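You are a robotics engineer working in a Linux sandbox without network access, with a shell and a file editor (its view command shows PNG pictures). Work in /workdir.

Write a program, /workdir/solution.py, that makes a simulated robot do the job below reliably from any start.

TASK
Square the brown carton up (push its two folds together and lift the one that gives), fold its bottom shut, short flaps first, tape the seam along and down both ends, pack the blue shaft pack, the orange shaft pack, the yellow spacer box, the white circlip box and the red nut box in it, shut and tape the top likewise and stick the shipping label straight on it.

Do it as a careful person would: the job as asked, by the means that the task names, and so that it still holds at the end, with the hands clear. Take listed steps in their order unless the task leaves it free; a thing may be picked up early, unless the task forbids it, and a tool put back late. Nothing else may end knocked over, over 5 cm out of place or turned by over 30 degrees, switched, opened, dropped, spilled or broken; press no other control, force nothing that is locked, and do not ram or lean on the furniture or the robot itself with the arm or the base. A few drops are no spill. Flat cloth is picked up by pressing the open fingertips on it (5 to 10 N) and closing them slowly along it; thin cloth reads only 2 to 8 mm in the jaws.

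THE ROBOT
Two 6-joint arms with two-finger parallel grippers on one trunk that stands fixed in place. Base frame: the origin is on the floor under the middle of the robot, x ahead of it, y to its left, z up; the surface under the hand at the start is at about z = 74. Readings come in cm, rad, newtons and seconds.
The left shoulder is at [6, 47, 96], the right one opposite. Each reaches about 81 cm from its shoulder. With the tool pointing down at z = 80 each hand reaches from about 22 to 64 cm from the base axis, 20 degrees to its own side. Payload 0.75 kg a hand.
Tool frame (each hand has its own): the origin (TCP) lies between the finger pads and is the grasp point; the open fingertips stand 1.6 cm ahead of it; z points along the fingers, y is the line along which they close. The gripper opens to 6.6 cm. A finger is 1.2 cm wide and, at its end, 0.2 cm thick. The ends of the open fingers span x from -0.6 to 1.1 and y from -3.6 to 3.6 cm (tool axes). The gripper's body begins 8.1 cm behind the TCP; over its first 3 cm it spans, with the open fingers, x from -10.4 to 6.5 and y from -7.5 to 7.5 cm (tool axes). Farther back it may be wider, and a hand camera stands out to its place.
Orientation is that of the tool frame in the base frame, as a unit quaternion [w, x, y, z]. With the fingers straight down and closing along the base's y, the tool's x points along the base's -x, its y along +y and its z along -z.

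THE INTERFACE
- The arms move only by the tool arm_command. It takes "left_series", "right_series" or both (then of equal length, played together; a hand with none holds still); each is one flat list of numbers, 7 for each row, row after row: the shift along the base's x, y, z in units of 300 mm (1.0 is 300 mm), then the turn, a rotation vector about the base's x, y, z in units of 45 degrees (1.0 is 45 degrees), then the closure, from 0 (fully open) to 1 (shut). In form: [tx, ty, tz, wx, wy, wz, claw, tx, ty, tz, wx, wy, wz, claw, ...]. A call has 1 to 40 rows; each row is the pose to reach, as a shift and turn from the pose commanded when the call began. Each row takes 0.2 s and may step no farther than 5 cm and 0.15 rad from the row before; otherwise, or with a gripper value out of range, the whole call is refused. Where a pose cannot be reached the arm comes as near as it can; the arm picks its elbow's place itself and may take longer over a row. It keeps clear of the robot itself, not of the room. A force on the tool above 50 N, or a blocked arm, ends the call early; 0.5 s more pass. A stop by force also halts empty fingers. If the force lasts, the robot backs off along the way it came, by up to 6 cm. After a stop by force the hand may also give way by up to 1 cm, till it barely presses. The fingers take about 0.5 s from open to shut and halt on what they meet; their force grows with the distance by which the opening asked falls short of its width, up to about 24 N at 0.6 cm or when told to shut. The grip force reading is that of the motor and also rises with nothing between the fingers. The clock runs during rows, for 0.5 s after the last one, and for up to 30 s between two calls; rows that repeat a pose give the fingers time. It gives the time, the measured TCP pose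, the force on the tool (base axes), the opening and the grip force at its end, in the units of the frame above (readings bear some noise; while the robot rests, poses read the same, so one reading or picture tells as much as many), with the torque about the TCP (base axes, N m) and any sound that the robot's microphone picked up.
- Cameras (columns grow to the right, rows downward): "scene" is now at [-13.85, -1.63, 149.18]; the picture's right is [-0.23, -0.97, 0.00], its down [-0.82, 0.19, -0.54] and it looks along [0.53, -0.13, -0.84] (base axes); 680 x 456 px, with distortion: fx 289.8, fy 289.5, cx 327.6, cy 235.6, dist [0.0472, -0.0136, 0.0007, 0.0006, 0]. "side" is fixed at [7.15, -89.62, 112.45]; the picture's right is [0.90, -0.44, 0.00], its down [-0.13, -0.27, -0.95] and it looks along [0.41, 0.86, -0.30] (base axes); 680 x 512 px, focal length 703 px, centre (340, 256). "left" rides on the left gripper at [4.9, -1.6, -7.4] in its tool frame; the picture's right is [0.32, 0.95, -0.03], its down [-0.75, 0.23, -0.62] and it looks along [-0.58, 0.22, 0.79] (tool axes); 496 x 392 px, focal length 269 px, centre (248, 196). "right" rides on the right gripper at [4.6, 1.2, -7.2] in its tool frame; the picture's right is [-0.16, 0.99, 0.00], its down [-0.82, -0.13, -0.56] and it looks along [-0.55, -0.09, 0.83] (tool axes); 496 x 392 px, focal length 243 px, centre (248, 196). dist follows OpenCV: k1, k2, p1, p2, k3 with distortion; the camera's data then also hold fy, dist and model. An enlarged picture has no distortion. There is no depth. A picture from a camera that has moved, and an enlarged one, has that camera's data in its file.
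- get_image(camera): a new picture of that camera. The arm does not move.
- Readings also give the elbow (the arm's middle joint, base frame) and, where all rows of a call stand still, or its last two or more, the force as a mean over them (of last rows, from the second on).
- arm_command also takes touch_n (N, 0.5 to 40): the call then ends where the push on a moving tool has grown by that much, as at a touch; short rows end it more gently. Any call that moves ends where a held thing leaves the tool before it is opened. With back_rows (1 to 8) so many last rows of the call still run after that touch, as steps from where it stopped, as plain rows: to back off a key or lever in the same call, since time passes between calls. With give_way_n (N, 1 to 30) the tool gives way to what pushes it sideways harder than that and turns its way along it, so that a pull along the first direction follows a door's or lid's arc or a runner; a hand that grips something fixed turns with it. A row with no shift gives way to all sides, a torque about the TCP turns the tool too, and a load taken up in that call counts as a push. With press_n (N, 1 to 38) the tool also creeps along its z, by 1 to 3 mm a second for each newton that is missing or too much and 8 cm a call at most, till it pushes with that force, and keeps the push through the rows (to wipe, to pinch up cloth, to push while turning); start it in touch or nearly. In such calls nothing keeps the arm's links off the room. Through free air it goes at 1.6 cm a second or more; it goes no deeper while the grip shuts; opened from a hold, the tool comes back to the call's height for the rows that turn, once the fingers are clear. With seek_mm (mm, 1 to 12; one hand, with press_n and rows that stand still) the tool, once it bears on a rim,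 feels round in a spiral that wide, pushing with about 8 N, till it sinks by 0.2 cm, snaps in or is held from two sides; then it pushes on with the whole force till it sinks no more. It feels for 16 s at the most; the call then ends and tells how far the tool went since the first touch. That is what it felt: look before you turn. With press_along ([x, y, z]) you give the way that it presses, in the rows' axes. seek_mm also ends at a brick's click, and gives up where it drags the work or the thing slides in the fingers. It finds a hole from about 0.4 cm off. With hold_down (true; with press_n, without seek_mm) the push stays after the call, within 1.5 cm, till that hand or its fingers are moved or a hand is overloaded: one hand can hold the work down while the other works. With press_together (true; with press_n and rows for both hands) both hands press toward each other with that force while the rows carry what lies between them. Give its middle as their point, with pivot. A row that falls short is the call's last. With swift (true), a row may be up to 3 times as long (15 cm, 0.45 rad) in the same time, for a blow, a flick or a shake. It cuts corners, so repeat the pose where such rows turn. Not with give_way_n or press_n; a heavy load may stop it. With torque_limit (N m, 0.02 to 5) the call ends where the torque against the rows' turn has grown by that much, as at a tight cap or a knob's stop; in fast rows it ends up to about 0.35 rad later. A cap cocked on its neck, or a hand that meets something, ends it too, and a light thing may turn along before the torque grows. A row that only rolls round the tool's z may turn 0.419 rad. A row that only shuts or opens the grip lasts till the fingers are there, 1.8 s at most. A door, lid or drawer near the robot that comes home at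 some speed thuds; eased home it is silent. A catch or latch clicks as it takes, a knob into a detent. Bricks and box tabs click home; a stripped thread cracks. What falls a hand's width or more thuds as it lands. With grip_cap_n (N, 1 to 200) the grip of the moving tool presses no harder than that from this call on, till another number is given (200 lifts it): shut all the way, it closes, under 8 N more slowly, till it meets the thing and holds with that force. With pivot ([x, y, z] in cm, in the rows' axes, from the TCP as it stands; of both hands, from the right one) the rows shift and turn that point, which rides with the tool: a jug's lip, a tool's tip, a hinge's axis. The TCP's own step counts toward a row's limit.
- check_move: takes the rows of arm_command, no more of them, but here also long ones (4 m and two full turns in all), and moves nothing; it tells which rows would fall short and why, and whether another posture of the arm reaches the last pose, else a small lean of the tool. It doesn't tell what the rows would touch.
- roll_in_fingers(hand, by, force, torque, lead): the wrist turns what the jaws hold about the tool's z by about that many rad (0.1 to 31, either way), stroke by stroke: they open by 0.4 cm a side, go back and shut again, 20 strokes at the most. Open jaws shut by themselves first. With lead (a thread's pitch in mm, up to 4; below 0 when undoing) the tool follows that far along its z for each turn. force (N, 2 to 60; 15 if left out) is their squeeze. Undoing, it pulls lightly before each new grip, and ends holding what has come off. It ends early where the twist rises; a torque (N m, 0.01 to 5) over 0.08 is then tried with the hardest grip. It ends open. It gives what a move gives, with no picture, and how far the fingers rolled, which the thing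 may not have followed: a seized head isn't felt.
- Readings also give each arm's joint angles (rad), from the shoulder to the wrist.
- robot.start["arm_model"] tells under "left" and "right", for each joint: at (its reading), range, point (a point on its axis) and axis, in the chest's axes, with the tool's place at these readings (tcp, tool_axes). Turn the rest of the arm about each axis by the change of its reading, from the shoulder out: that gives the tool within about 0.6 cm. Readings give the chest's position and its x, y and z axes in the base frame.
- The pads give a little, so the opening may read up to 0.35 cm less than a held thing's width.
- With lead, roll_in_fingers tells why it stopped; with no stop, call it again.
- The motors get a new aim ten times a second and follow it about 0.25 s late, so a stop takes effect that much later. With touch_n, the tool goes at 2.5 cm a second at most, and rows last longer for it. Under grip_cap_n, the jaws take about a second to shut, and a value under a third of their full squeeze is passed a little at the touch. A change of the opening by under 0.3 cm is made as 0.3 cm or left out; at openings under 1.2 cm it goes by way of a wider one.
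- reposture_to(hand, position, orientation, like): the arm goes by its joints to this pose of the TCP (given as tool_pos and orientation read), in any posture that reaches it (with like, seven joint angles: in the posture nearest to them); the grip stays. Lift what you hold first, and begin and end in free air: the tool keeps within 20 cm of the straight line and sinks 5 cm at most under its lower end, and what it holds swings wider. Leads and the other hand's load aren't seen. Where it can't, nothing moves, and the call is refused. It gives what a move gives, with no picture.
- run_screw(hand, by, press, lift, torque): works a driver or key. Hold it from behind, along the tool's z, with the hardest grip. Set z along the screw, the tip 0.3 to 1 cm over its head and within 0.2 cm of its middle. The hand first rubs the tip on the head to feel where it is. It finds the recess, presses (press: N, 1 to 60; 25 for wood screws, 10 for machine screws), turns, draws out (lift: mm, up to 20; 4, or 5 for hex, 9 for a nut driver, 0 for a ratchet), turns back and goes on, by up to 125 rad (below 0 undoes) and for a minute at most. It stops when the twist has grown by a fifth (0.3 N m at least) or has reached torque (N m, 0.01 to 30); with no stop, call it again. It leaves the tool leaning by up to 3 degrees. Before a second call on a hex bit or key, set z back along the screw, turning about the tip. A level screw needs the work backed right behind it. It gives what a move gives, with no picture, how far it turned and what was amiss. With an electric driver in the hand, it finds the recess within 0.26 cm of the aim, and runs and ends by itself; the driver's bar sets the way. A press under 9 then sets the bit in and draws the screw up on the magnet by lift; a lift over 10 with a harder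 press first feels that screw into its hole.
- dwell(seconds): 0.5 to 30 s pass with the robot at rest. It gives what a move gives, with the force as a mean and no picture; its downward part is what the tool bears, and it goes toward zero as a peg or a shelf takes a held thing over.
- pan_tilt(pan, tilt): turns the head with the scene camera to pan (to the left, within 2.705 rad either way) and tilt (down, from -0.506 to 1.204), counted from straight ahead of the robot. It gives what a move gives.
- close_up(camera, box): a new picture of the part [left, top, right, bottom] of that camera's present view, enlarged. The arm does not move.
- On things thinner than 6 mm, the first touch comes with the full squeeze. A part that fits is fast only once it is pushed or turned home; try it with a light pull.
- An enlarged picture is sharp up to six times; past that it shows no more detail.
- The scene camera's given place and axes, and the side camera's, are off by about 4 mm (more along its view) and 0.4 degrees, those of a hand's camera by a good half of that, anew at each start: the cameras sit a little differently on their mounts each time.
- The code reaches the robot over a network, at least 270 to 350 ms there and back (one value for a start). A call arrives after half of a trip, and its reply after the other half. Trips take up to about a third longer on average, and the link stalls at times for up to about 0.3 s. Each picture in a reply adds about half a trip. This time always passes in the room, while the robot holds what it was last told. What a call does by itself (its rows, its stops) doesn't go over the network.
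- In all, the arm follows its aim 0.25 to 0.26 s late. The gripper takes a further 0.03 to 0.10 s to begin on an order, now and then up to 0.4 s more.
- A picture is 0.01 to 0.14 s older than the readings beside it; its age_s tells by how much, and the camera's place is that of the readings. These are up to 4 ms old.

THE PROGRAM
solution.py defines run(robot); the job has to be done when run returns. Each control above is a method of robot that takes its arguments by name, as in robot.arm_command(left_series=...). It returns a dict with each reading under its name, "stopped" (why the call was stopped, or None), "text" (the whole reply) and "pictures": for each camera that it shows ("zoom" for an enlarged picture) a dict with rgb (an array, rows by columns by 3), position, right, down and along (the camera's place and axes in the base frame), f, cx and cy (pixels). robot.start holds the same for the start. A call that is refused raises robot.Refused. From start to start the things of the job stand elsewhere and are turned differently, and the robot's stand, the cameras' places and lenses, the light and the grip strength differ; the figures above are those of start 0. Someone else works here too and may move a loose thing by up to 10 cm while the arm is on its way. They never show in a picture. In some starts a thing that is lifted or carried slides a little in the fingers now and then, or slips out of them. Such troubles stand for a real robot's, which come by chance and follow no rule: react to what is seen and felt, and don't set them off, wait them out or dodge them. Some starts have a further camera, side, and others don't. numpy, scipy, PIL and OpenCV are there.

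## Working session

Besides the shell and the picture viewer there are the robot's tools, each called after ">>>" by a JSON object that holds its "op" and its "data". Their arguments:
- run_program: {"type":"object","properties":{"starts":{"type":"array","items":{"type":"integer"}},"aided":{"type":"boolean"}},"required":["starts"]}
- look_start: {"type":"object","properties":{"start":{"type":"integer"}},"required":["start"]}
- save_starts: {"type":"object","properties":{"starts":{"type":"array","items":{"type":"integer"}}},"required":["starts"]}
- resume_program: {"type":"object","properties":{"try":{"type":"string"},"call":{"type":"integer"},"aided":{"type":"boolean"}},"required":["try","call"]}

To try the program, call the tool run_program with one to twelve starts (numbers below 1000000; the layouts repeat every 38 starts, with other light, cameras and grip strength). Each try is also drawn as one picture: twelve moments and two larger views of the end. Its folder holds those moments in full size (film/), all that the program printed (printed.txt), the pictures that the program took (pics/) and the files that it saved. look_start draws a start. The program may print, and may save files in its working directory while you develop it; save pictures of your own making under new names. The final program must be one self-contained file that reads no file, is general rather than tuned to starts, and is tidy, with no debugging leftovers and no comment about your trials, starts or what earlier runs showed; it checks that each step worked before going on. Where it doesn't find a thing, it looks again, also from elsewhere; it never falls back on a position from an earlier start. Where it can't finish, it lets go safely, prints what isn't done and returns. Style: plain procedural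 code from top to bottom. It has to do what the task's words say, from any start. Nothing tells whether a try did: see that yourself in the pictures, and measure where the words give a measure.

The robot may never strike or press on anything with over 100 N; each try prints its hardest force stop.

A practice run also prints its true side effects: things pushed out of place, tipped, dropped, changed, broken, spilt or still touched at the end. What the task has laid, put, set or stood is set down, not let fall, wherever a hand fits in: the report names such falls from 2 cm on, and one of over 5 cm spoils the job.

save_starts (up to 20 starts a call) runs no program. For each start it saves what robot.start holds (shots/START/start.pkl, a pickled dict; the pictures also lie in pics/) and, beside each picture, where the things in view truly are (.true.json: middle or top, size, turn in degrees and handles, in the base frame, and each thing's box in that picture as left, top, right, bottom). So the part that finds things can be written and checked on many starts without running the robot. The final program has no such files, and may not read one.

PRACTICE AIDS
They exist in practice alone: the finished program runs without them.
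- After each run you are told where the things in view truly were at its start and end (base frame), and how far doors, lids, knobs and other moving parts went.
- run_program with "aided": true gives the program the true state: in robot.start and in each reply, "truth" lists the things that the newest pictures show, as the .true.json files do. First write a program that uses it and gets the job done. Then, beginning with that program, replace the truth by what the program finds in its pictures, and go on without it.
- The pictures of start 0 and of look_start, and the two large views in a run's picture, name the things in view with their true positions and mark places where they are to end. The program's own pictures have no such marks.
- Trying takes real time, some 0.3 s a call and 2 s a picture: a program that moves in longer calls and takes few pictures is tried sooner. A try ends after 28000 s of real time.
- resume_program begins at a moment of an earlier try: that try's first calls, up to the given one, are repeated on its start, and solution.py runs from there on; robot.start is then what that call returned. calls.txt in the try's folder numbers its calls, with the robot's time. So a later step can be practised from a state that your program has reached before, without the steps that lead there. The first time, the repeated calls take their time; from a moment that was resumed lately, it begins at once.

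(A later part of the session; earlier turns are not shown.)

```bash
cd /workdir && cat prog/g_carry.py prog/h_shut.py prog/k_flip.py prog/dev.py; cat tools/s.sh tools/t.sh; cat exp/go.py exp/one.py
```

```text
# ------------------------------------------------------------------ carrying the carton

def standing_frame(x, y, yaw):
    """Middle and axes of the standing carton: on its open flaps or, once it is turned over, on its bottom."""
    return np.array([x, y, world["table"] + MAT + (HINGE_HEIGHTS[0] + FLAP if world["lower flaps"] == OPEN else CARTON_HALF[2])]), turn(Z, yaw)


def note_standing(place):
    things[CARTON] = (*standing_frame(*place), CARTON_HALF)
    solids[CARTON] = carton_blocks(*standing_frame(*place), world["upper flaps"], world["lower flaps"])


@contextlib.contextmanager
def carton_imagined(blocks):
    """For planning ahead, takes the carton to be these blocks."""
    present, solids[CARTON] = solids[CARTON], blocks
    yield
    solids[CARTON] = present


def see_standing(*likely_flaps, spread=12.0, least=0.57):
    """Looks at the standing carton; gives its middle, u and w, and notes the angles of its upper flaps."""
    middle, axes, _ = things[CARTON]
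    numbers = fit_carton(lambda n: carton_blocks(*standing_frame(*n[:3]), np.minimum(n[4:], 92), world["lower flaps"], n[3]),
                         [np.array([*middle[:2], yaw_of(axes[:, 0]), 90, *flaps]) for flaps in likely_flaps or [world["upper flaps"]]],
                         [2, 2, 8, 3 if world["lower flaps"] == OPEN else 0.5] + [spread] * 4, least)
    things[CARTON] = middle, axes, _ = (*standing_frame(*numbers[:3]), CARTON_HALF)
    world["upper flaps"] = np.minimum(numbers[4:], 90)
    return middle, axes[:, 0], axes[:, 1]


def see_shut():
    return see_standing(SHUT, spread=0.01, least=0.67)


def come_to_carton(plan, see=see_standing):
    """Takes hands to the start of the routes that plan() gives as {hand: poses}; anew if the carton was moved meanwhile."""
    for _ in range(4):
        routes, (middle, axes, half) = plan(), things[CARTON]
        for hand in routes:
            travel(hand, routes[hand])
        if axes[2, 2] > 0.5:
            see()
        else:
            see_lying(middle - HALF_LENGTH * axes[:, 0], axes[:, 0], [90])
        if shift_between(things[CARTON], (middle, axes, half)) < 0.8:
            return routes
    raise Trouble("the carton does not keep still")


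def along(routes, first, last, **how):
    """Moves the hands along a stretch of {hand: poses}."""
    move(**how, **{hand: poses[first:last] for hand, poses in routes.items()})


def on_short_flap(hand, middle, axes, pitch, splay, back=0.0, opening=0.0):
    """The pose in which a hand pinches the upper short flap on its side, clear of the far flap."""
    flap = turn(Y, -SIDE[hand] * splay)
    fingers = flap @ turn(X, -pitch) @ tool(-Z, x=-Y)
    tip = [-SIDE[hand] * END, np.interp(pitch, [0, 25, 37, 49], [0, 3, 1.8, 0]), HINGE_HEIGHTS[1]] + 4.9 * flap[:, 2]
    return middle + axes @ (tip + back * fingers[:, 2] / fingers[2, 2]), axes @ fingers, opening


def carrying_route(hand, goal, lift, pitch, splay):
    """Poses that come at a short flap, lift the carton, stand it at the goal and leave it."""
    middle, axes, _ = things[CARTON]
    start, tilt = np.array([*middle[:2], yaw_of(axes[:, 0])]), 90 * (axes[2, 2] < 0.5)
    frames = [(middle + lift * Z, axes)]
    for t in np.linspace(0.1, 1, 10):
        place, level = standing_frame(*(start + t * (goal - start)))
        c, s = cos_sin(tilt * (1 - t))
        frames.append((place + (lift + CARTON_HALF[1] * s + (HINGE_HEIGHTS[0] + FLAP) * (c - 1)) * Z, level @ turn(X, tilt * (1 - t))))
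    return ([on_short_flap(hand, middle, axes, pitch, splay, back, 5.8) for back in (4.6, 0)]
            + [on_short_flap(hand, *frame, pitch, splay) for frame in frames + [standing_frame(*goal)]]
            + [on_short_flap(hand, *standing_frame(*goal), angle, splay, back, 4.5) for angle, back in ((pitch, 0), (min(pitch, -10), 5.5))])


def carry_by_flaps(goal, lift=1.5, bearing=0.0):
    """Takes the lying or standing carton by its short flaps and stands it at the goal (x, y, yaw)."""
    best_pitch = 25 if things[CARTON][1][2, 2] < 0.5 else -5
    grips = sorted(itertools.product(range(-29, 50, 6), (10, 16, 4)), key=lambda grip: abs(grip[0] - best_pitch) + 3 * abs(grip[1] - 10))

    def route_of(hand):
        return carrying_route(hand, goal, lift, *roomiest(hand, grips, lambda *grip: carrying_route(hand, goal, lift, *grip), AT_WORK))

    routes = come_to_carton(lambda: {hand: route_of(hand) for hand in HANDS})
    along(routes, 1, 2)
    set_jaws(0, HANDS)
    show("pinch")  # dev
    if min(reading(hand, "width") for hand in HANDS) < 0.12:
        along({hand: poses[1::-1] for hand, poses in routes.items()}, 0, None)
        raise Trouble("a flap is not in the jaws")
    along(routes, 2, 3, step=0.4, push=dict.fromkeys(HANDS, bearing * Z))
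    along(routes, 3, -3, step=1.5, swing=5)
    show("carried"); look("scene"); angles()  # dev
    along(routes, -3, -2, step=0.4, push=dict.fromkeys(HANDS, 0 * Z))
    along(routes, -2, -1, hold=2)
    along(routes, -1, None)
    note_standing(goal)
    see_standing()
# ------------------------------------------------------------------ folding the flaps

def on_carton(tip, fingers, opening, hand="right"):
    """A pose that is given in the carton's own frame; for the left hand, turned by half a turn about the carton's middle."""
    middle, axes, _ = things[CARTON]
    axes = axes @ turn(Z, 180 * (hand == "left"))
    return middle + axes @ tip, axes @ fingers, opening


def with_both(pose, rows, **how):
    """Moves both hands through pose(hand, *row) for each of the rows."""
    move(**how, **{hand: [pose(hand, *row) for row in rows] for hand in HANDS})


def slanted_routes(pose, slants, rows, hands=HANDS):
    """{hand: poses} through pose(hand, slant, *row), at the first of the slants with which that arm has room."""
    def route(hand, slant):
        return [pose(hand, slant, *row) for row in rows]

    return {hand: route(*most_room(hand, [(hand, slant) for slant in slants], route, AT_WORK, 0.3)[1]) for hand in hands}


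def behind_short_flap(hand, slant, angle, back=0.0):
    """A pose with both fingertips on the outside of a short flap.

    While it is steep, the pads bear on it high up, so that the carton cannot slip sideways and fold flat between the hands.
    """
    tip = turn(Y, -angle) @ [np.interp(angle, [45, 90], [0.3, 0.7]), 0, np.interp(angle, [55, 90], [6.3, 5])]
    fingers = tool(lean(-X, np.interp(angle, [-20, 0, 22, 45], [slant, 73, 58, slant])), x=-Z)
    return on_carton([END + back, 0, HINGE_HEIGHTS[1]] + tip, fingers, 5.6, hand)


def inside_flap(hand, slant, outward, angle, up=0.0):
    """A pose with the fingertips on the inside of a flap that leans out by this angle."""
    c, s = cos_sin(angle)
    return on_carton(outward * (CARTON_HALF - 0.9 + 6 * s) + (4.9 + 6 * c + up) * Z, tool(lean(-X, slant), x=X), 0, hand)


def astride_long_flap(hand, roll, opening, up, back=0.0, aside=3.2):
    """A pose with one finger outside a long flap and the other, whose place is given, over the short flap beside it."""
    fingers = turn(Y, 62) @ turn(Z, -roll) @ tool(-Z, x=X)
    return on_carton([END - 4.3 + back, -aside, HINGE_HEIGHTS[1] + up] + opening / 2 * fingers[:, 1], fingers, opening, hand)


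def astride_seam(hand, slant, up, opening=5.0, aside=0.0):
    """A pose with a fingertip over each long flap: for the right hand near the middle, for the left one at its end."""
    return on_carton([4 if hand == "right" else 11, -aside, CARTON_HALF[2] + 0.3 + up], tool(lean(-X, slant), x=X), opening, hand)


def bend_flaps_outward(*ways):
    """Bends the short flaps (X) or the long ones (-Y) outward: opposite ones at once, so that the pushes balance."""
    rows = [(ways[0], -30, 5)] + [(way, angle) for way in ways for angle in (-25, 0, 20, 36, 37, 36, 10, -25)] + [(ways[-1], -25, 5)]
    along(come_to_carton(lambda: slanted_routes(inside_flap, (35, 43, 50, 58, 65), rows)), 1, None, step=0.9)


def crease_short_flaps():
    """Folds both short flaps in at once. They spring back half way. A long flap that leans inward would block them."""
    if max(world["upper flaps"][::2]) > 3.5:
        bend_flaps_outward(-Y)
        see_standing(np.where([1, 0, 1, 0], -10, world["upper flaps"]))
    rows = [(-20, 2.5), (-20, 0.5)] + [(angle,) for angle in (0, 22, 45, 70, 90, 110, 80, 45)] + [(45, 6)]
    routes = come_to_carton(lambda: slanted_routes(behind_short_flap, (50, 44, 56, 38), rows))
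    near, _, far, _ = world["upper flaps"]
    along(routes, 1, -3, step=0.8)
    look("scene"); angles("shorts")  # dev
    along(routes, -3, None, step=1.2)
    world["upper flaps"] = (min(near, 3), 55, min(far, 3), 55)


def drawing_over_route(hand):
    """Poses that take a hand astride its long flap: from above or, if that leans inward already, from the end."""
    angle = world["upper flaps"][2 * (hand == "left")]
    if angle > 15:
        rows = [(48, 6.6, up, back) for up, back in ((1.4, 8), (1.2, 4), (1.2, 0))]
    else:
        rows = [(20, 6.6, up, back, 4.6 - 0.11 * np.clip(angle, -25, 3)) for up, back in ((4.3, 7.5), (4.3, 2), (3.2, 0))]
        rows += [(20, 6.6, -0.8), (35, 6.6, -0.3)]
    return [astride_long_flap(hand, *row) for row in rows + [(48, 6.6, 0), (62, 6.6, 0.2), (80, 6.6, 0.3)]]


def draw_long_flaps_over():
    """Each hand holds a short flap down with one finger, and draws a long flap over it with the other."""
    routes = come_to_carton(lambda: {hand: drawing_over_route(hand) for hand in HANDS})
    along(routes, 1, 4, step=1.2)
    exert(left=-26 * Z, right=-26 * Z)
    along(routes, 4, None, step=1, push={hand: things[CARTON][1] @ [0, -5 * SIDE[hand], -26] for hand in HANDS})
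    show("rolled"); look("scene"); angles()  # dev
    for _ in range(3):
        with_both(astride_long_flap, [(80, opening, 0.3) for opening in (6.6, 4.6, 2.2)], step=0.3, hold=3, push=dict.fromkeys(HANDS, -26 * Z))
        show("closed")  # dev
        see_standing((65, 90, 65, 90), (52, 90, 52, 90))
        if world["upper flaps"][2] > 58 and max(reading(hand, "width") for hand in HANDS) < 2.9:
            return
    raise Trouble("the long flaps do not come over the short ones")


def leave_long_flap(hand, opening):
    move(step=0.4, hold=1, push={hand: 0 * Z}, **{hand: [astride_long_flap(hand, 80, opening, 0.35)]})
    move(step=1, **{hand: [astride_long_flap(hand, 80, opening, up, back) for up, back in ((opening / 8.5, 0), (0.8, 4), (1.2, 8))]})


def press_long_flaps_down():
    """The right hand takes both long flaps over from above, and presses them shut once the left hand is out."""
    leave_long_flap("right", 6.6)
    see_standing((40, 88, 68, 90), (30, 86, 65, 90))
    route = [astride_seam("right", 45, up, 6.6, aside) for up, aside in ((10, 3.5), (6, 3), (5.2, 0), (1.5, -0.2))]
    travel("right", route)
    move(step=0.8, right=route[1:])
    look("scene"); angles("astride"); show("astride", ["right"])  # dev
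    leave_long_flap("left", 4.5)
    look("scene"); angles("fork out")  # dev
    move(step=0.5, right=[astride_seam("right", 45, 0.5, 6.6), astride_seam("right", 45, 0, 6.6)])
    exert(right=-12 * Z)
    show("held", ["right"])  # dev
    if pose_now("right")[0][2] > pose_sent("right")[0][2] + 1.2:
        raise Trouble("the flaps do not go down")
    see_shut()


def hold_shut():
    """The left hand's pads hold the long flaps and the carton down."""
    routes = come_to_carton(lambda: slanted_routes(astride_seam, (17, 19, 22, 26, 32), [(4,), (-0.1,)], ["left"]), see_shut)
    along(routes, 1, None, step=0.8)
    exert(left=-22 * Z)
    show("held", ["left"])  # dev


def fold_shut():
    """Folds the short flaps in and the long ones over them. The left hand stays and holds these down."""
    if world["upper flaps"][2] > 72:
        return hold_shut()
    if max(world["upper flaps"][::2]) <= 15:
        crease_short_flaps()
    draw_long_flaps_over()
    ckpt()  # dev
    press_long_flaps_down()
    hold_shut()
    exert(right=0 * Z)
    move(right=[shifted("right", 5 * Z)])
    park("right")
    see_shut()
# ------------------------------------------------------------------ turning the carton over

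def on_end_wall(hand, frame, height, twist, tilt, out=0.0, up=0.0):
    """The pose in which both pads of a hand bear on the end wall on its side."""
    half_turn = turn(Z, 180 * (hand == "left"))
    tip = [CARTON_HALF[0] + 0.6 * abs(cos_sin(tilt)[1]) + out, 0, height]
    return in_frame((frame[0] + up * Z, frame[1] @ half_turn), tip, turn(X, twist) @ tool(lean(-X, 90 - tilt), x=Z), FULL_OPENING)


def squeezing_route(hand, goal, way, twist, tilt):
    """Poses that come at an end wall, carry the carton to the goal and leave it. With a way of 1 or -1 they roll it over."""
    middle, axes, _ = things[CARTON]
    start, height = np.array([*middle[:2], yaw_of(axes[:, 0])]), -1.5 if way else 2.5
    poses = [on_end_wall(hand, (middle, axes), height, twist, tilt, out, up) for out, up in ((2.5, 6), (2, 0), (0, 0))]
    for t, lift in [(t, 2.5 if way else 0.8) for t in np.linspace(0, 1, 19)] + [(1, 0)]:
        (place, level), (c, s) = standing_frame(*(start + t * (goal - start))), cos_sin(180 * t * abs(way))
        rolled = level @ turn(X, 180 * t * way)
        above_mat = (place[2] - world["table"] - MAT + height) * c if c > 0 else (height - CARTON_HALF[2]) * c
        frame = place * FLAT + (world["table"] + MAT + min(above_mat + lift + 20 * s, 21)) * Z - height * rolled[:, 2], rolled
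        poses.append(on_end_wall(hand, frame, height, twist, tilt * c))
    return poses + [on_end_wall(hand, frame, height, twist, tilt * c, out, up) for out, up in ((2.5, 0.3), (3, 7))]


def carry_by_ends(goal, way=0):
    """Takes the standing carton between both hands and stands it at the goal; with a way of 1 or -1, the other way up."""
    grips = sorted(itertools.product(range(-180, 180, 10), (17, -17)), key=lambda grip: -grip[1] * cos_sin(grip[0])[0])

    def route_of(hand):
        return squeezing_route(hand, goal, way, *roomiest(hand, grips, lambda *grip: squeezing_route(hand, goal, way, *grip), AT_WORK))

    def squeeze(yaw):
        return {hand: 18 * SIDE[hand] * heading(yaw) for hand in HANDS}

    routes = come_to_carton(lambda: {hand: route_of(hand) for hand in HANDS})
    along(routes, 1, 2)
    along(routes, 2, 3, step=0.5)
    exert(**squeeze(yaw_of(things[CARTON][1][:, 0])))
    show("squeeze")  # dev
    along(routes, 3, 4, step=0.6)
    along(routes, 4, -3, step=1.5, swing=5, push=squeeze(goal[2]))
    show("carried"); look("scene"); angles()  # dev
    along(routes, -3, -2, step=0.4, hold=1)
    exert(left=0 * Z, right=0 * Z)
    along(routes, -2, None, step=1.2)
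    if way:
        world.update({"lower flaps": SHUT, "upper flaps": OPEN})
    note_standing(goal)
    see_standing()


# ---- dev only
import pickle, base64, json, builtins, time, traceback, zlib
np.set_printoptions(precision=2, suppress=True, linewidth=220)
DEV = {'n': 0, 'truth': {}, 'clock': 0}
_log = open('log.txt', 'w'); _jl = open('joints.txt', 'w')
def _f(a):
    if isinstance(a, (float, np.floating)): return f'{a:.2f}'
    if isinstance(a, dict): return '{' + ' '.join(f'{k}:{_f(v)}' for k, v in a.items()) + '}'
    if isinstance(a, (list, tuple)): return '(' + ' '.join(_f(v) for v in a) + ')'
    return str(a)
def note(*a): builtins.print(DEV['n'], *map(_f, a), file=_log, flush=True)
def dev_reply(control, r):
    DEV['n'] += 1; DEV['clock'] = r.get('clock', DEV['clock'])
    link['sounds'] = link.get('sounds', '') + ' '.join(re.findall(r'heard.*', r['text']))
    for t in r.get('truth') or []: DEV['truth'][t['name']] = dict(t, n=DEV['n'])
    if control not in ('get_image', 'close_up', 'pan_tilt'):
        extra = [l[:170] for l in r['text'].split('\n') if l and not l.startswith(('clock', 'left_', 'right_', 'chest', 'head', 'left joints', 'right joints', 'stops so far'))]
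        if extra: note('!', extra)
def dev_moved(hand, row, stop, options):
    builtins.print(json.dumps([DEV['n'], hand, list(row), list(joints_now(hand)), list(reading(hand, 'wrist_force')), bool(stop), bool(arms[hand]['exact']), bool(arms[hand]['holds'])]), file=_jl, flush=True)
    if np.abs(joints_now(hand) - row[6:12]).max() > 0.3 and not stop: note('OFF POSTURE', hand, joints_now(hand), row[6:12])
def dev_unreachable(hand, cut):
    o = postures_for(hand, cut[0], cut[1]); m = joint_margin(o); k = m.max(1).argmin()
    note('UNREACHABLE', hand, 'now', arms[hand]['joints'], 'worst', k, len(o), cut[0][k], o[k, 0], o[k, 1], 'first', o[0, 0], 'last', o[-1, 0])
def dev_state(): return dict(arms=arms, world=world, solids=solids, things=things, DEV=DEV, link={k: v for k, v in link.items() if k != 'robot'})
def ckpt(name=''):
    pickle.dump(dev_state(), open(f"state_{DEV['n']}.pkl", 'wb')); note('CKPT', name, 't', DEV['clock'], 'cpu', time.process_time())
def dev_resume(robot):
    s = pickle.loads(zlib.decompress(base64.b64decode(STATE)))
    for k, v in s.items(): globals()[k].update(v)
    link['robot'] = robot
    for h in HANDS:
        if 'weight' not in arms[h]: let_go_of_load(h)
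        if 'aim' not in arms[h]: arms[h]['aim'] = arms[h]['joints'] - joint_lag(h, arms[h]['joints'], arms[h]['way'])
        arms[h]['strength'] = 126.0 if arms[h].get('strength', 117) == 117 else arms[h]['strength']
    world.setdefault('packed', {}); world.setdefault('corner angle', 2.0)
    if 'mat' not in world: note_table(np.array([42.1, -8.5, world['table']]), turn(Z, -94.6))
    globals()['wake_up'] = lambda robot: None
    if not things:
        old = dict(solids); solids.clear()
        for n, b in old.items():
            if n != 'feeder': note_place(n, b)
def dev_view(tag, view, **more):
    v = dict(view); v['rgb'] = cv2.imencode('.png', view['rgb'])[1]
    pickle.dump(dict(tag=tag, view={k: x for k, x in v.items() if k == 'rgb' or np.size(x) < 50}, **dev_state(), **more), open(f"view_{DEV['n']:04d}_{tag}.pkl", 'wb'))
def show(tag='', hands=HANDS):
    for h in hands:
        p, R = pose_now(h); pc, Rc, _ = pose_sent(h)
        note(tag, h[0], 'p', p, 'dp', p - pc, 'dR', np.degrees(vector_of(R @ Rc.T)).round(1), 'F', reading(h, 'wrist_force'), 'w', reading(h, 'width'))
def angles(tag=''):
    T = DEV['truth']; c = T.get('brown carton')
    if c: note(tag, 'carton', c['centre'], c['yaw'], c['tilt'], '' if c['n'] == DEV['n'] else '(old)', {k[13:].replace(' flap', '').replace('bottom', 'B').replace('top', 'T').replace(' ', ''): str(t['now']) for k, t in sorted(T.items()) if 'now' in t and t['n'] == DEV['n'] and min(abs(t['now']), abs(t['now'] - 90)) > 1.5})
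def dev_main(robot, job):
    try:
        if STATE: dev_resume(robot)
        for t in robot.start.get('truth') or []: DEV['truth'][t['name']] = dict(t, n=DEV['n'])
        job(robot)
    except Exception as e:
        note('CRASH', type(e).__name__, str(e)[:250], [f'{f.name}:{f.lineno}' for f in traceback.extract_tb(e.__traceback__)][1:])
        if 'Rb' in str(type(robot)): raise
    ckpt('end')
def dev_spotted(name, view, fit):
    t = DEV['truth'].get(name.replace('white ship', 'ship')); m, ax, half = things[name]; e = ''
    if t and t['n'] == DEV['n']:
        c = np.array(t['centre']) + (8 * heading(t['yaw']) + 0.3 * Z if name == CARTON else 0); d = m - c
        e = ('err', d - DEV.get('gauge', 0), round((yaw_of(ax[:, 0]) - t['yaw'] + 45) % 90 - 45, 1))
        if name == CARTON and world['table felt'] and 'gauge' not in DEV: DEV['gauge'] = d
    if world['table felt']: note('spotted', name, view['camera'], fit[0], fit[1], m, round(yaw_of(ax[:, 0]), 1), *e)
def dev_gun(tag):
    look_closely(corners_of(*things[CARTON]), 25); g = DEV['truth'].get(GUN); snd = (link['sounds'].count('rip'), 'snap' * link['sounds'].count('snap'))
    M, B, _ = things[CARTON]; p, R = pose_now('right'); pc, Rc, _ = pose_sent('right'); w = arms['right']['working point']; c = DEV['truth'][CARTON]
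    c = np.array(c['centre']) + DEV['gauge'] + 8.2 * heading(c['yaw'] + 90); r = ''
    if g and g['n'] == DEV['n']:
        C = np.array(g['centre']); d = unit(np.array(g['handles'][0]) - C); m, ax = carried_frame('right')
        z = unit(ax[:, 2] - d * (ax[:, 2] @ d)); a = -turn(z, -10.4) @ d; r = (C + 14.5 * a - 5.15 * np.cross(z, a) + DEV['gauge'] - M) @ B
    note(tag, 'true', r, 'model', (p + R @ w - M) @ B, 'sent', (pc + Rc @ w - M) @ B, 'w', reading('right', 'width'), 'carton', (c - M) @ B, *snd)
def dev_off(name, block):
    t = DEV['truth'].get(name.replace('white ship', 'ship'))
    return ('off', (block[0] - t['centre'] - DEV['gauge']) @ block[1]) if t and t['n'] == DEV['n'] else ''
def dev_inside(hand):
    dev_view('inside', look(hand)); M, B, _ = things[CARTON]
    note('inside', [(n.split()[0], (t['centre'] + DEV['gauge'] - M) @ B, t['yaw'], t.get('tilt')) for n in PACKS + BOXES + ('shipping label',) for t in [DEV['truth'].get(n)] if t and t['n'] == DEV['n'] and length(t['centre'] - M) < 16])
def dev_steps(steps): return steps[len(steps) - DEV.get('left', len(steps)):]
def dev_trouble(e):
    note('TROUBLE', str(e)[:250], [f'{f.name}:{f.lineno}' for f in traceback.extract_tb(e.__traceback__)][1:]); ckpt('trouble')
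    DEV['troubles'] = DEV.get('troubles', 0) + 1
    if 'Rb' in str(type(link['robot'])) or DEV['troubles'] > DEV.get('allow', 7): raise e
    dev_view('trouble', look_closely(np.array([45, 0, 78]), 32))
def dev_label(tag):
    p = pose_now('left')[0] if tag != 'stuck' else things[CARTON][0]
    dev_view('label', look_closely(p, 14)); t = DEV['truth'].get('shipping label'); M, B, _ = things[CARTON]
    if t and t['n'] == DEV['n']: note('label', tag, (t['centre'] + DEV['gauge'] - M) @ B, t['yaw'], t['tilt'], t['foot_top_z'] - M[2], 'carton', yaw_of(B[:, 0]))
def dev_near(hand, name):
    old = things[name]; note('NEAR', name, confirmed(name, look(hand)), (things[name][0] - old[0]) @ old[1]); note_place(name, old)
#!/bin/bash
# s.sh RUN : one-line stage summary and troubles
cd /workdir; for R in $(ls -d runs/$1_* | sort -V); do echo "== ${R#runs/} $(grep -E 'CKPT [a-zD]' $R/log.txt | grep -vE 'CKPT (trouble|end)' | tail -1 | cut -c1-70)"; grep -E "TROUBLE|CRASH|RECOVERY|OFF POST|thud|${G:-zzzz}" $R/log.txt | cut -c1-${W:-190}; done
#!/bin/bash
# t.sh RUN : taping log
cd /workdir; for R in $(ls -d runs/$1* | sort -V); do echo "== $R"; grep -E "[0-9] on |rolled t|in hand red t|tape \[|TROUB|CRASH|stopped|grip red t" $R/log.txt | sed -E 's/ carton \[.*\]//; s/ model .*\] w/ w/; s/ +/ /g; s/red tape gun//; s/\(off.*//' | cut -c1-130; done
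def job(robot):
    DEV['allow']=DEV.get('troubles',0)+3
    whole(robot)
def job(robot):
    DEV['allow']=DEV.get('troubles',0)+1
    global dev_steps
    old=dev_steps
    def dev_steps(steps):
        s=old(steps); return s[:1]+[(t,lambda: 1/0) for t,_ in s[1:]]
    whole(robot)
```

```bash
cd /workdir && for s in 1 2; do echo == $s; grep -n -E 'blue|draw|expected|search|RETRY|TROUBLE|CKPT' runs/097_start$s/log.txt | cut -c1-200 | tail -40; done
```

```text
== 1
10:132 spotted blue shaft pack scene 1.00 1.00 [ 68.57 -23.44  74.72] -75.50 err [ 0.04 -0.09 -0.07] -0.50
16:137 CKPT making room t 255.90 cpu 29.40
29:157 CKPT squaring the carton up t 309.90 cpu 32.93
49:189 CKPT standing it on its top t 390.40 cpu 42.67
57:196 TROUBLE the right arm does not reach (<lambda>:2488 carry_by_flaps:1478 along:1437 move:479)
58:196 CKPT trouble t 416.20 cpu 43.67
74:228 CKPT laying the tape gun ready t 497.90 cpu 46.26
77:229 CKPT bringing the carton to the taping place t 497.90 cpu 46.42
89:241 CKPT shutting and taping its bottom t 519.20 cpu 47.35
106:260 CKPT  t 567.10 cpu 51.54
174:367 CKPT bringing it to the packing place t 793.70 cpu 59.58
186:380 CKPT turning it over t 826.10 cpu 60.55
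198:396 CKPT spreading its flaps t 873.80 cpu 61.77
205:405 CKPT packing the blue shaft pack t 912.60 cpu 63.53
208:407 spotted blue shaft pack scene 1.00 0.93 [ 68.55 -23.43  74.72] -75.40 err [ 0.02 -0.08 -0.07] -0.40
209:407 search 11 1
213:410 search 11 1
214:410 draw blue shaft pack right -10.82 LLLLLppp (180 24 -31)
215:412 spotted blue shaft pack right 1.00 0.70 [ 68.23 -23.53  74.72] -76.30 err [-0.3  -0.18 -0.07] -1.30
217:416 drawn r p [ 45.34 -16.24  76.22] dp [ 0.09 -0.01  0.21] dR [ 0.1 -0.3 -0.4] F [ 8.4  3.8 -5.9] w 0.0
218:419 expected [ 53.97 -22.88  74.72] -36.27
219:420 not confirmed blue shaft pack right [0. 0. 0. 0.] 0.00 0.00
220:422 spotted blue shaft pack scene 1.00 0.67 [ 73.99 -29.55  74.72] -75.70 err [-0.04 -0.2  -0.07] 0.30
221:422 search 8 failed
222:422 search 8 failed
223:422 TROUBLE the blue shaft pack is out of reach (pack:2312 draw_nearer:2198 cleared_drawing_plan:2193)
224:422 CKPT trouble t 957.20 cpu 65.31
227:434 spotted blue shaft pack scene 0.86 0.86 [ 73.99 -29.51  74.72] -75.80 err [-0.04 -0.16 -0.07] 0.20
228:434 search 8 failed
229:434 search 8 failed
230:434 TROUBLE the blue shaft pack is out of reach (pack:2312 draw_nearer:2198 cleared_drawing_plan:2193)
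231:434 CKPT trouble t 973.00 cpu 65.81
234:446 spotted blue shaft pack scene 0.84 0.84 [ 73.99 -29.51  74.72] -75.80 err [-0.03 -0.16 -0.07] 0.20
235:446 search 8 failed
236:446 search 8 failed
237:446 TROUBLE the blue shaft pack is out of reach (pack:2312 draw_nearer:2198 cleared_drawing_plan:2193)
238:446 CKPT trouble t 989.20 cpu 66.35
239:446 CRASH Trouble the blue shaft pack is out of reach (job:2615 run:2508 dev_trouble:2602 run:2504 pack:2312 draw_nearer:2198 cleared_drawing_plan:2193)
240:446 CKPT end t 989.20 cpu 66.35
== 2
63:204 CKPT bringing the carton to the taping place t 464.50 cpu 47.17
75:216 CKPT shutting and taping its bottom t 485.40 cpu 48.03
93:236 CKPT  t 533.20 cpu 52.37
160:336 CKPT bringing it to the packing place t 758.20 cpu 60.93
172:349 CKPT turning it over t 791.20 cpu 62.00
184:365 CKPT spreading its flaps t 840.90 cpu 63.23
191:374 CKPT packing the blue shaft pack t 879.00 cpu 64.70
194:376 spotted blue shaft pack scene 1.00 0.62 [64.45  8.37 74.68] -94.80 err [-0.08 -0.1  -0.07] -0.80
195:376 search 14 1
207:394 search 14 1
208:394 draw blue shaft pack left -10.82 LpLpLpppppppp (0 0 34)
209:396 spotted blue shaft pack left 0.81 0.78 [64.56  8.33 74.68] -94.40 err [ 0.02 -0.14 -0.07] -0.40
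211:401 drawn l p [47.5  46.44 76.09] dp [ 0.15 -0.05  0.31] dR [-0.1 -0.3 -0.2] F [ 7.5 -2.9 -6.9] w 0.0
212:404 expected [50.64 36.19 74.68] -70.39
213:405 not confirmed blue shaft pack left [0. 0. 0. 0.] 0.00 0.00
214:407 not spotted blue shaft pack scene
215:407 not confirmed blue shaft pack scene [0. 0. 0. 0.] 0.00 0.00
216:409 not spotted blue shaft pack left
217:416 spotted blue shaft pack scene 0.99 0.99 [68.97  1.66 74.68] -93.90 err [-0.06 -0.12 -0.07] 0.10
218:416 search 8 failed
219:416 search 8 failed
220:416 TROUBLE the blue shaft pack is out of reach (pack:2312 draw_nearer:2198 cleared_drawing_plan:2193)
221:416 CKPT trouble t 967.00 cpu 68.03
224:428 spotted blue shaft pack scene 0.99 0.99 [68.97  1.66 74.68] -93.90 err [-0.06 -0.12 -0.07] 0.10
225:428 search 8 failed
226:428 search 8 failed
227:428 TROUBLE the blue shaft pack is out of reach (pack:2312 draw_nearer:2198 cleared_drawing_plan:2193)
228:428 CKPT trouble t 984.80 cpu 68.54
231:440 spotted blue shaft pack scene 0.99 0.99 [68.97  1.65 74.68] -93.90 err [-0.06 -0.12 -0.07] 0.10
232:440 search 8 failed
233:440 search 8 failed
234:440 TROUBLE the blue shaft pack is out of reach (pack:2312 draw_nearer:2198 cleared_drawing_plan:2193)
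235:440 CKPT trouble t 1000.90 cpu 69.04
238:452 spotted blue shaft pack scene 0.99 0.99 [68.97  1.65 74.68] -93.90 err [-0.06 -0.12 -0.07] 0.10
239:452 search 8 failed
240:452 search 8 failed
241:452 TROUBLE the blue shaft pack is out of reach (pack:2312 draw_nearer:2198 cleared_drawing_plan:2193)
242:452 CKPT trouble t 1016.90 cpu 69.59
243:452 CRASH Trouble the blue shaft pack is out of reach (job:2615 run:2508 dev_trouble:2602 run:2504 pack:2312 draw_nearer:2198 cleared_drawing_plan:2193)
244:452 CKPT end t 1016.90 cpu 69.59
```

```bash
cd /workdir && for r in 095 096 097; do G='RETRY' W=150 tools/s.sh $r; done 2>&1 | grep -v CRASH | cut -c1-150; cat runs/097_start1/printed.txt; ls runs/097_start1 | grep -v -E 'view_|state_'
```

```text
== 095_start1 212 CKPT shutting and taping its bottom t 463.60 cpu 56.20
250 OFF POSTURE right [ 0.12  0.39  2.15 -1.58  0.29 -1.24] [ 0.11  0.44  2.16 -1.91  0.29 -0.9 ]
251 TROUBLE the fingers do not get round the red tape gun (seal:1804 take:1602 close_on:1584)
256 OFF POSTURE right [ 0.14  0.32  2.2  -1.5   0.29 -1.31] [ 0.13  0.36  2.22 -1.8   0.29 -0.99]
307 OFF POSTURE right [ 0.12  0.39  2.15 -1.61  0.29 -1.22] [ 0.1   0.44  2.16 -1.91  0.29 -0.9 ]
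308 TROUBLE the fingers do not get round the red tape gun (seal:1804 take:1602 close_on:1584)
313 OFF POSTURE right [ 0.14  0.32  2.2  -1.5   0.29 -1.32] [ 0.12  0.36  2.22 -1.81  0.29 -0.99]
314 OFF POSTURE right [ 0.15  0.13  2.28 -1.18  0.34 -1.63] [ 0.14  0.17  2.31 -1.46  0.3  -1.33]
367 OFF POSTURE right [ 0.12  0.4   2.15 -1.6   0.29 -1.23] [ 0.11  0.44  2.16 -1.9   0.29 -0.9 ]
368 TROUBLE the fingers do not get round the red tape gun (seal:1804 take:1602 close_on:1584)
373 OFF POSTURE right [ 0.16  0.31  2.24 -1.6   0.3  -1.2 ] [ 0.14  0.36  2.25 -1.89  0.31 -0.88]
419 TROUBLE the flaps do not go down (seal:1802 fold_shut:1542)
== 095_start3 811 CKPT DONE t 1890.40 cpu 115.89
263 TROUBLE the carton is not as expected (seal:1802 fold_shut:1544 see_shut:1374 see_standing:1365 fit_carton:1150)
== 095_start5 231 CKPT shutting and taping its bottom t 527.80 cpu 61.99
423 TROUBLE the tape does not lie all along the seam and down both ends (seal:1799)
603 TROUBLE the tape does not lie all along the seam and down both ends (seal:1799)
797 TROUBLE the tape does not lie all along the seam and down both ends (seal:1799)
979 TROUBLE the tape does not lie all along the seam and down both ends (seal:1799)
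== 095_start7 680 CKPT DONE t 1574.20 cpu 107.57
== 095_start10 727 CKPT DONE t 1717.20 cpu 108.48
== 095_start15 338 CKPT shutting and taping its bottom t 723.80 cpu 81.82
127 OFF POSTURE left [ 0.77  0.66  1.8   0.04 -0.02 -0.01] [ 0.76  0.66  1.81  2.84  0.03 -2.81]
128 OFF POSTURE left [ 0.77  0.66  1.8  -0.03 -0.03  0.06] [ 0.76  0.67  1.8   2.96  0.04 -2.92]
129 TROUBLE left hand out of reach, approached as far as the arm can: row 24 (row 24: joint 4, 6 at its end (1 is at the shoulder); short by 1.2 cm an
262 OFF POSTURE left [ 0.77  0.66  1.78  0.13 -0.01 -0.1 ] [ 0.76  0.67  1.79 -0.29 -0.    0.32]
383 TROUBLE the left arm does not reach (seal:1806 run_tape:1740 move:463)
427 TROUBLE the carton does not keep still (seal:1802 fold_shut:1532 come_to_carton:1395)
485 TROUBLE the left arm does not reach (seal:1806 run_tape:1740 move:463)
== 095_start19 527 CKPT packing the red nut box t 1199.20 cpu 78.51
146 TROUBLE the red nut box is not in the jaws (make_room:2138 clear_boxes:2128 move_aside:2104 take:1602 close_on:1588)
529 TROUBLE the red nut box is out of reach (pack:2155 draw_nearer:2059 cleared_drawing_plan:2054)
541 TROUBLE the red nut box is out of reach (pack:2155 draw_nearer:2059 cleared_drawing_plan:2054)
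553 TROUBLE the red nut box is out of reach (pack:2155 draw_nearer:2059 cleared_drawing_plan:2054)
== 095_start36 253 CKPT shutting and taping its bottom t 579.70 cpu 58.69
212 TROUBLE the carton is not as expected (<lambda>:2330 carry_by_flaps:1433 come_to_carton:1392 see_lying:1163 fit_carton:1150)
265 TROUBLE the carton is not as expected (seal:1802 fold_shut:1536 draw_long_flaps_over:1504 come_to_carton:1390 see_standing:1365 fit_carton:1150)
280 TROUBLE the carton is not as expected (seal:1797 held_shut:1379 see_standing:1365 fit_carton:1150)
293 TROUBLE the carton is not as expected (seal:1797 held_shut:1379 see_standing:1365 fit_carton:1150)
== 096_start1 399 CKPT packing the orange shaft pack t 920.60 cpu 70.84
494 TROUBLE the orange shaft pack is out of reach (pack:2256 draw_nearer:2162 cleared_drawing_plan:2157)
509 TROUBLE the orange shaft pack is out of reach (pack:2256 draw_nearer:2162 cleared_drawing_plan:2157)
521 TROUBLE the orange shaft pack is out of reach (pack:2256 draw_nearer:2162 cleared_drawing_plan:2157)
533 TROUBLE the orange shaft pack is out of reach (pack:2256 draw_nearer:2162 cleared_drawing_plan:2157)
== 096_start5 383 CKPT packing the blue shaft pack t 882.60 cpu 74.36
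385 TROUBLE the blue shaft pack is out of reach (pack:2256 draw_nearer:2162 cleared_drawing_plan:2157)
397 TROUBLE the blue shaft pack is out of reach (pack:2256 draw_nearer:2162 cleared_drawing_plan:2157)
409 TROUBLE the blue shaft pack is out of reach (pack:2256 draw_nearer:2162 cleared_drawing_plan:2157)
421 TROUBLE the blue shaft pack is out of reach (pack:2256 draw_nearer:2162 cleared_drawing_plan:2157)
== 096_start11 
125 OFF POSTURE left [ 0.88  0.69  1.78 -0.05 -0.05  0.09] [ 0.87  0.69  1.79  3.01  0.06 -2.97]
126 TROUBLE left hand out of reach, approached as far as the arm can: row 24 (row 24: joint 4, 6 at its end (1 is at the shoulder); short by 1.2 cm an
257 OFF POSTURE left [ 0.88  0.68  1.79 -0.15 -0.05  0.18] [ 0.88  0.68  1.79  3.01  0.05 -2.98]
258 TROUBLE left hand out of reach, approached as far as the arm can: row 24 (row 24: joint 4, 6 at its end (1 is at the shoulder); short by 0.6 cm an
264 RECOVERY the left arm does not reach
387 OFF POSTURE left [ 0.89  0.63  1.81  0.21  0.03 -0.17] [ 0.88  0.62  1.81  0.53  0.03 -0.5 ]
388 OFF POSTURE left [ 0.88  0.68  1.79 -0.26 -0.04  0.29] [ 0.88  0.68  1.8   2.97  0.05 -2.94]
389 OFF POSTURE left [ 0.88  0.69  1.79 -0.15 -0.06  0.18] [ 0.88  0.69  1.8   3.02  0.06 -2.99]
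390 TROUBLE left hand out of reach, approached as far as the arm can: row 24 (row 24: joint 4, 6 at its end (1 is at the shoulder); short by 1.4 cm an
391 RECOVERY the left arm does not reach
393 RECOVERY the left arm does not reach
395 RECOVERY the left arm does not reach
518 OFF POSTURE left [ 0.88  0.69  1.77 -0.14 -0.04  0.17] [ 0.87  0.69  1.77  2.96  0.05 -2.93]
519 TROUBLE left hand out of reach, approached as far as the arm can: row 25 (row 25: joint 4, 6 at its end (1 is at the shoulder); short by 1.4 cm an
== 096_start15 810 CKPT packing the white circlip box t 1778.10 cpu 127.43
127 OFF POSTURE left [ 0.77  0.66  1.8  -0.07 -0.03  0.11] [ 0.76  0.66  1.8   2.89  0.03 -2.86]
128 OFF POSTURE left [ 0.77  0.66  1.8  -0.13 -0.04  0.17] [ 0.76  0.67  1.8   2.97  0.04 -2.94]
129 TROUBLE left hand out of reach, approached as far as the arm can: row 24 (row 24: joint 4, 6 at its end (1 is at the shoulder); short by 0.4 cm an
263 OFF POSTURE left [ 0.77  0.67  1.77  0.18  0.01 -0.14] [ 0.76  0.67  1.78 -0.32  0.    0.35]
373 TROUBLE the carton is not as expected (seal:1924 fold_shut:1599 see_shut:1408 see_standing:1399 fit_carton:1176)
427 TROUBLE the carton is not as expected (seal:1924 fold_shut:1599 see_shut:1408 see_standing:1399 fit_carton:1176)
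820 TROUBLE stopped in row 4 (left hand): the held thing left the tool; the commanded pose is now the measured one (pack:2262 take:1672 move:475 follo
== 096_start19 935 CKPT DONE t 2080.40 cpu 102.59
469 TROUBLE the tape does not lie all along the seam and down both ends (seal:1921)
794 RETRY stopped in row 6 (right hand): the held thing left the tool; the commanded pose is now the measured one
890 TROUBLE left hand out of reach, approached as far as the arm can: row 22 (row 22: joint 6 at its end (1 is at the shoulder); short by 0.4 cm and 0
891 RECOVERY the left arm does not reach
893 RECOVERY the left arm does not reach
895 RECOVERY the left arm does not reach
== 096_start20 552 CKPT shutting and taping its top t 1334.70 cpu 84.11
== 096_start23 231 CKPT shutting and taping its bottom t 533.20 cpu 62.62
425 TROUBLE the right arm does not reach (seal:1927 run_tape:1876 move:474)
471 TROUBLE stopped in row 7 (left hand): the force on the tool passed its limit at 50 N (the readings are from after the stop); the commanded pose is
490 TROUBLE the right hand has no room (seal:1919 tape_on_right_end:1910 roomiest:461)
502 TROUBLE the right hand has no room (seal:1919 tape_on_right_end:1910 roomiest:461)
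== 096_start28 382 CKPT packing the blue shaft pack t 884.40 cpu 65.96
363 TROUBLE the flaps do not stay apart (splay_flaps:2006)
397 TROUBLE stopped in row 7 (left hand): the held thing left the tool; the commanded pose is now the measured one (pack:2256 draw_nearer:2162 cleared
417 TROUBLE the red nut box was moved (pack:2256 draw_nearer:2162 cleared_drawing_plan:2154 clear_boxes:2229 move_aside:2207 take:1665 grasp:1656 chec
437 TROUBLE the red nut box was moved (pack:2256 draw_nearer:2162 cleared_drawing_plan:2154 clear_boxes:2229 move_aside:2207 take:1665 grasp:1656 chec
== 096_start33 379 CKPT turning it over t 838.70 cpu 65.00
277 RETRY stopped in row 7 (right hand): the force on the tool passed its limit at 50 N (the readings are from after the stop); the commanded pose is 
379 TROUBLE the left hand has no room (<lambda>:2436 carry_by_ends:1966 come_to_carton:1414 <lambda>:1966 route_of:1961 roomiest:461)
393 TROUBLE the left hand has no room (<lambda>:2436 carry_by_ends:1966 come_to_carton:1414 <lambda>:1966 route_of:1961 roomiest:461)
403 TROUBLE the left hand has no room (<lambda>:2436 carry_by_ends:1966 come_to_carton:1414 <lambda>:1966 route_of:1961 roomiest:461)
413 TROUBLE the left hand has no room (<lambda>:2436 carry_by_ends:1966 come_to_carton:1414 <lambda>:1966 route_of:1961 roomiest:461)
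== 096_start36 733 CKPT DONE t 1712.30 cpu 92.69
271 TROUBLE the left arm does not reach (seal:1927 run_tape:1855 move:474)
== 097_start1 405 CKPT packing the blue shaft pack t 912.60 cpu 63.53
196 TROUBLE the right arm does not reach (<lambda>:2488 carry_by_flaps:1478 along:1437 move:479)
422 TROUBLE the blue shaft pack is out of reach (pack:2312 draw_nearer:2198 cleared_drawing_plan:2193)
434 TROUBLE the blue shaft pack is out of reach (pack:2312 draw_nearer:2198 cleared_drawing_plan:2193)
446 TROUBLE the blue shaft pack is out of reach (pack:2312 draw_nearer:2198 cleared_drawing_plan:2193)
== 097_start2 374 CKPT packing the blue shaft pack t 879.00 cpu 64.70
416 TROUBLE the blue shaft pack is out of reach (pack:2312 draw_nearer:2198 cleared_drawing_plan:2193)
428 TROUBLE the blue shaft pack is out of reach (pack:2312 draw_nearer:2198 cleared_drawing_plan:2193)
440 TROUBLE the blue shaft pack is out of reach (pack:2312 draw_nearer:2198 cleared_drawing_plan:2193)
452 TROUBLE the blue shaft pack is out of reach (pack:2312 draw_nearer:2198 cleared_drawing_plan:2193)
== 097_start5 693 CKPT DONE t 1602.80 cpu 95.10
== 097_start11 138 CKPT making room t 274.70 cpu 31.58
150 TROUBLE the left arm does not reach (make_room:2273 clear_boxes:2265 move_aside:2243 take:1695 move:479)
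154 RECOVERY the left arm does not reach
156 RECOVERY the left arm does not reach
184 TROUBLE the red nut box is not to be found (make_room:2273 clear_boxes:2259 <lambda>:2259 find:964)
188 RECOVERY the left arm does not reach
190 RECOVERY the left arm does not reach
218 TROUBLE the red nut box is not to be found (make_room:2273 clear_boxes:2259 <lambda>:2259 find:964)
222 RECOVERY the left arm does not reach
224 RECOVERY the left arm does not reach
252 TROUBLE the red nut box is not to be found (make_room:2273 clear_boxes:2259 <lambda>:2259 find:964)
== 097_start15 628 CKPT shutting and taping its top t 1420.80 cpu 104.58
305 TROUBLE the right arm does not reach (seal:1951 run_tape:1899 move:479)
398 TROUBLE stopped in row 5 (left hand): the held thing left the tool; the commanded pose is now the measured one (pack:2312 draw_nearer:2198 cleared
480 TROUBLE stopped in row 7 (left hand): the force on the tool passed its limit at 50 N (the readings are from after the stop); the commanded pose is
730 TROUBLE stopped in row 4 (right hand): the force on the tool passed its limit at 50 N (the readings are from after the stop); the commanded pose i
== 097_start20 736 CKPT DONE t 1747.30 cpu 95.04
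274 RETRY stopped in row 5 (right hand): the held thing left the tool; the commanded pose is now the measured one
492 TROUBLE the fingers do not get round the yellow spacer box (pack:2318 take:1688 grasp:1683 close_on:1664)
== 097_start21 825 CKPT DONE t 1936.00 cpu 112.69
402 TROUBLE the left arm does not reach (pack:2312 draw_nearer:2209 move:479)
440 TROUBLE the red nut box is not in the jaws (pack:2312 draw_nearer:2198 cleared_drawing_plan:2190 clear_boxes:2265 move_aside:2243 take:1688 grasp:
478 TROUBLE the left arm does not reach (pack:2312 draw_nearer:2208 move:479)
== 097_start23 751 CKPT DONE t 1766.60 cpu 101.47
424 TROUBLE left hand out of reach, approached as far as the arm can: row 17 (row 17: the arm can't take that pose from this posture; short by 0.4 cm 
483 TROUBLE stopped in row 1 (left hand): the held thing left the tool; the commanded pose is now the measured one (pack:2318 take:1695 move:480 follo
== 097_start25 276 CKPT shutting and taping its bottom t 635.40 cpu 55.03
218 TROUBLE the right arm does not reach (<lambda>:2488 carry_by_flaps:1478 along:1437 move:479)
289 TROUBLE the carton is not as expected (seal:1948 fold_shut:1615 draw_long_flaps_over:1564 come_to_carton:1427 see_standing:1408 fit_carton:1185)
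306 TROUBLE the carton is not as expected (seal:1943 tape_on_top_and_left_end:1919 see_standing:1408 fit_carton:1185)
319 TROUBLE the carton is not as expected (seal:1943 tape_on_top_and_left_end:1919 see_standing:1408 fit_carton:1185)
== 097_start26 584 CKPT shutting and taping its top t 1349.80 cpu 76.89
444 TROUBLE the left arm does not reach (pack:2312 draw_nearer:2209 move:479)
593 TROUBLE the carton is not as expected (seal:1948 fold_shut:1612 hold_shut:1603 come_to_carton:1427 see_shut:1417 see_standing:1408 fit_carton:1185
607 TROUBLE the left hand has no room (seal:1947 carry_by_ends:1990 come_to_carton:1423 <lambda>:1990 route_of:1985 roomiest:466)
619 TROUBLE the left hand has no room (seal:1947 carry_by_ends:1990 come_to_carton:1423 <lambda>:1990 route_of:1985 roomiest:466)
== 097_start28 709 CKPT DONE t 1581.00 cpu 88.67
== 097_start33 733 CKPT DONE t 1624.30 cpu 86.14
Trouble in standing it on its top: the right arm does not reach.
Trouble in packing the blue shaft pack: the blue shaft pack is out of reach.
Trouble in packing the blue shaft pack: the blue shaft pack is out of reach.
calls.txt
film
film.png
joints.txt
log.txt
pics
printed.txt
solution.py
```

```bash
cd /workdir && sed -n '/^48[5-9]\|^49[0-9]\|^50[0-9]/p' runs/097_start20/log.txt | cut -c1-170 | head -30; echo; sed -n '/^43[0-9]\|^44[0-9]\|^45[0-5]/p' runs/097_start21/log.txt | cut -c1-170 | head -30
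```

```text
485 CKPT packing the yellow spacer box t 1169.80 cpu 74.42
486 carton fit [ 35.65  -0.18 -90.64  88.03 -15.   -15.23  -8.95 -15.16] 1.00 1.00
486  carton (43.90 -1.10 79.10) -91.00 90  {}
487 spotted yellow spacer box scene 1.00 1.00 [42.29 38.15 75.27] -41.50 err [-0.47 -0.05  0.02] 0.50
487 plan yellow spacer box (left (0 32 0) (8.80 0 -1.70) 32)
489 spotted yellow spacer box left 1.00 0.95 [42.1  37.92 75.27] -42.20 err [-0.66 -0.28  0.02] -0.20
491 not confirmed yellow spacer box left [-2.17 -0.23 -0.    1.31] 0.33 0.23
491 NEAR yellow spacer box False [0. 0. 0.]
492 TROUBLE the fingers do not get round the yellow spacer box (pack:2318 take:1688 grasp:1683 close_on:1664)
492 CKPT trouble t 1181.50 cpu 74.98
505 carton fit [ 35.68  -0.19 -90.67  88.07 -15.   -15.03  -8.46 -15.12] 1.00 1.00
505  carton (43.90 -1.10 79.10) -91.00 90  {}
506 spotted yellow spacer box scene 1.00 1.00 [37.78 35.44 75.28] -41.50 err [-0.38 -0.05  0.02] 0.50
506 plan yellow spacer box (left (0 32 0) (8.80 0 -1.70) 32)
508 spotted yellow spacer box left 0.99 0.95 [37.62 35.18 75.28] -42.50 err [-0.54 -0.31  0.02] -0.50

434 aside red nut box left (0 -24 0) [37.   37.34 75.25] [34.   39.   75.25] 120.00
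436 spotted red nut box left 1.00 0.98 [37.06 37.56 75.25] -147.50 err [ 0.05  0.14 -0.22] 0.50
438 not confirmed red nut box left [0. 0. 0. 0.] 0.00 0.00
438 NEAR red nut box False [0. 0. 0.]
440 grip red nut box l p [37.84 37.7  74.36] dp [ 0.33 -0.15 -0.08] dR [-0.3 -0.4 -0.1] F [-2.8  2.5  2.6] w 0.0
440 TROUBLE the red nut box is not in the jaws (pack:2312 draw_nearer:2198 cleared_drawing_plan:2190 clear_boxes:2265 move_aside:2243 take:1688 grasp:1683 close_on:1668)
440 CKPT trouble t 1024.10 cpu 77.12
454 carton fit [ 35.32  -0.09 -91.43  89.17 -15.   -13.97  -7.32 -13.79] 1.00 1.00
454  carton (43.60 -0.50 78.70) -91.00 90  {}
455 spotted blue shaft pack scene 1.00 1.00 [67.17 13.92 74.9 ] -86.90 err [-0.14 -0.1  -0.17] 0.10
455 search 223 failed
455 search 374 3
```

```bash
cd /workdir && grep -h -B1 'NEAR' runs/09[567]_*/log.txt | grep -E 'NEAR' | sed -E 's/^[0-9]+ NEAR //; s/\[.*//' | sort | uniq -c; grep -B1 'NEAR.*False' runs/09[567]_*/log.txt | grep 'not conf' | cut -c1-160 | head -40
```

```text
      1 blue shaft pack False 
     12 blue shaft pack True 
      2 orange shaft pack False 
     11 orange shaft pack True 
      2 red nut box False 
     29 red nut box True 
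     43 red tape gun True 
      3 white circlip box False 
     25 white circlip box True 
      2 yellow spacer box False 
     21 yellow spacer box True 
runs/096_start1/log.txt-430 not confirmed white circlip box left [-7.87 -0.51  0.01 -0.6 ] 0.27 0.18
runs/096_start1/log.txt-473 not confirmed red nut box left [0. 0. 0. 0.] 0.00 0.00
runs/096_start19/log.txt-705 not confirmed white circlip box left [-1.65  0.52 -0.03  0.12] 0.70 0.60
runs/097_start15/log.txt-536 not confirmed orange shaft pack right [0. 0. 0. 0.] 0.00 0.00
runs/097_start20/log.txt-470 not confirmed orange shaft pack right [-0.06  0.09  0.06  0.41] 0.63 0.46
runs/097_start20/log.txt-491 not confirmed yellow spacer box left [-2.17 -0.23 -0.    1.31] 0.33 0.23
runs/097_start21/log.txt-438 not confirmed red nut box left [0. 0. 0. 0.] 0.00 0.00
runs/097_start21/log.txt-599 not confirmed yellow spacer box left [0. 0. 0. 0.] 0.00 0.00
runs/097_start23/log.txt-419 not confirmed white circlip box left [0. 0. 0. 0.] 0.00 0.00
runs/097_start26/log.txt-403 not confirmed blue shaft pack right [0. 0. 0. 0.] 0.00 0.00
```

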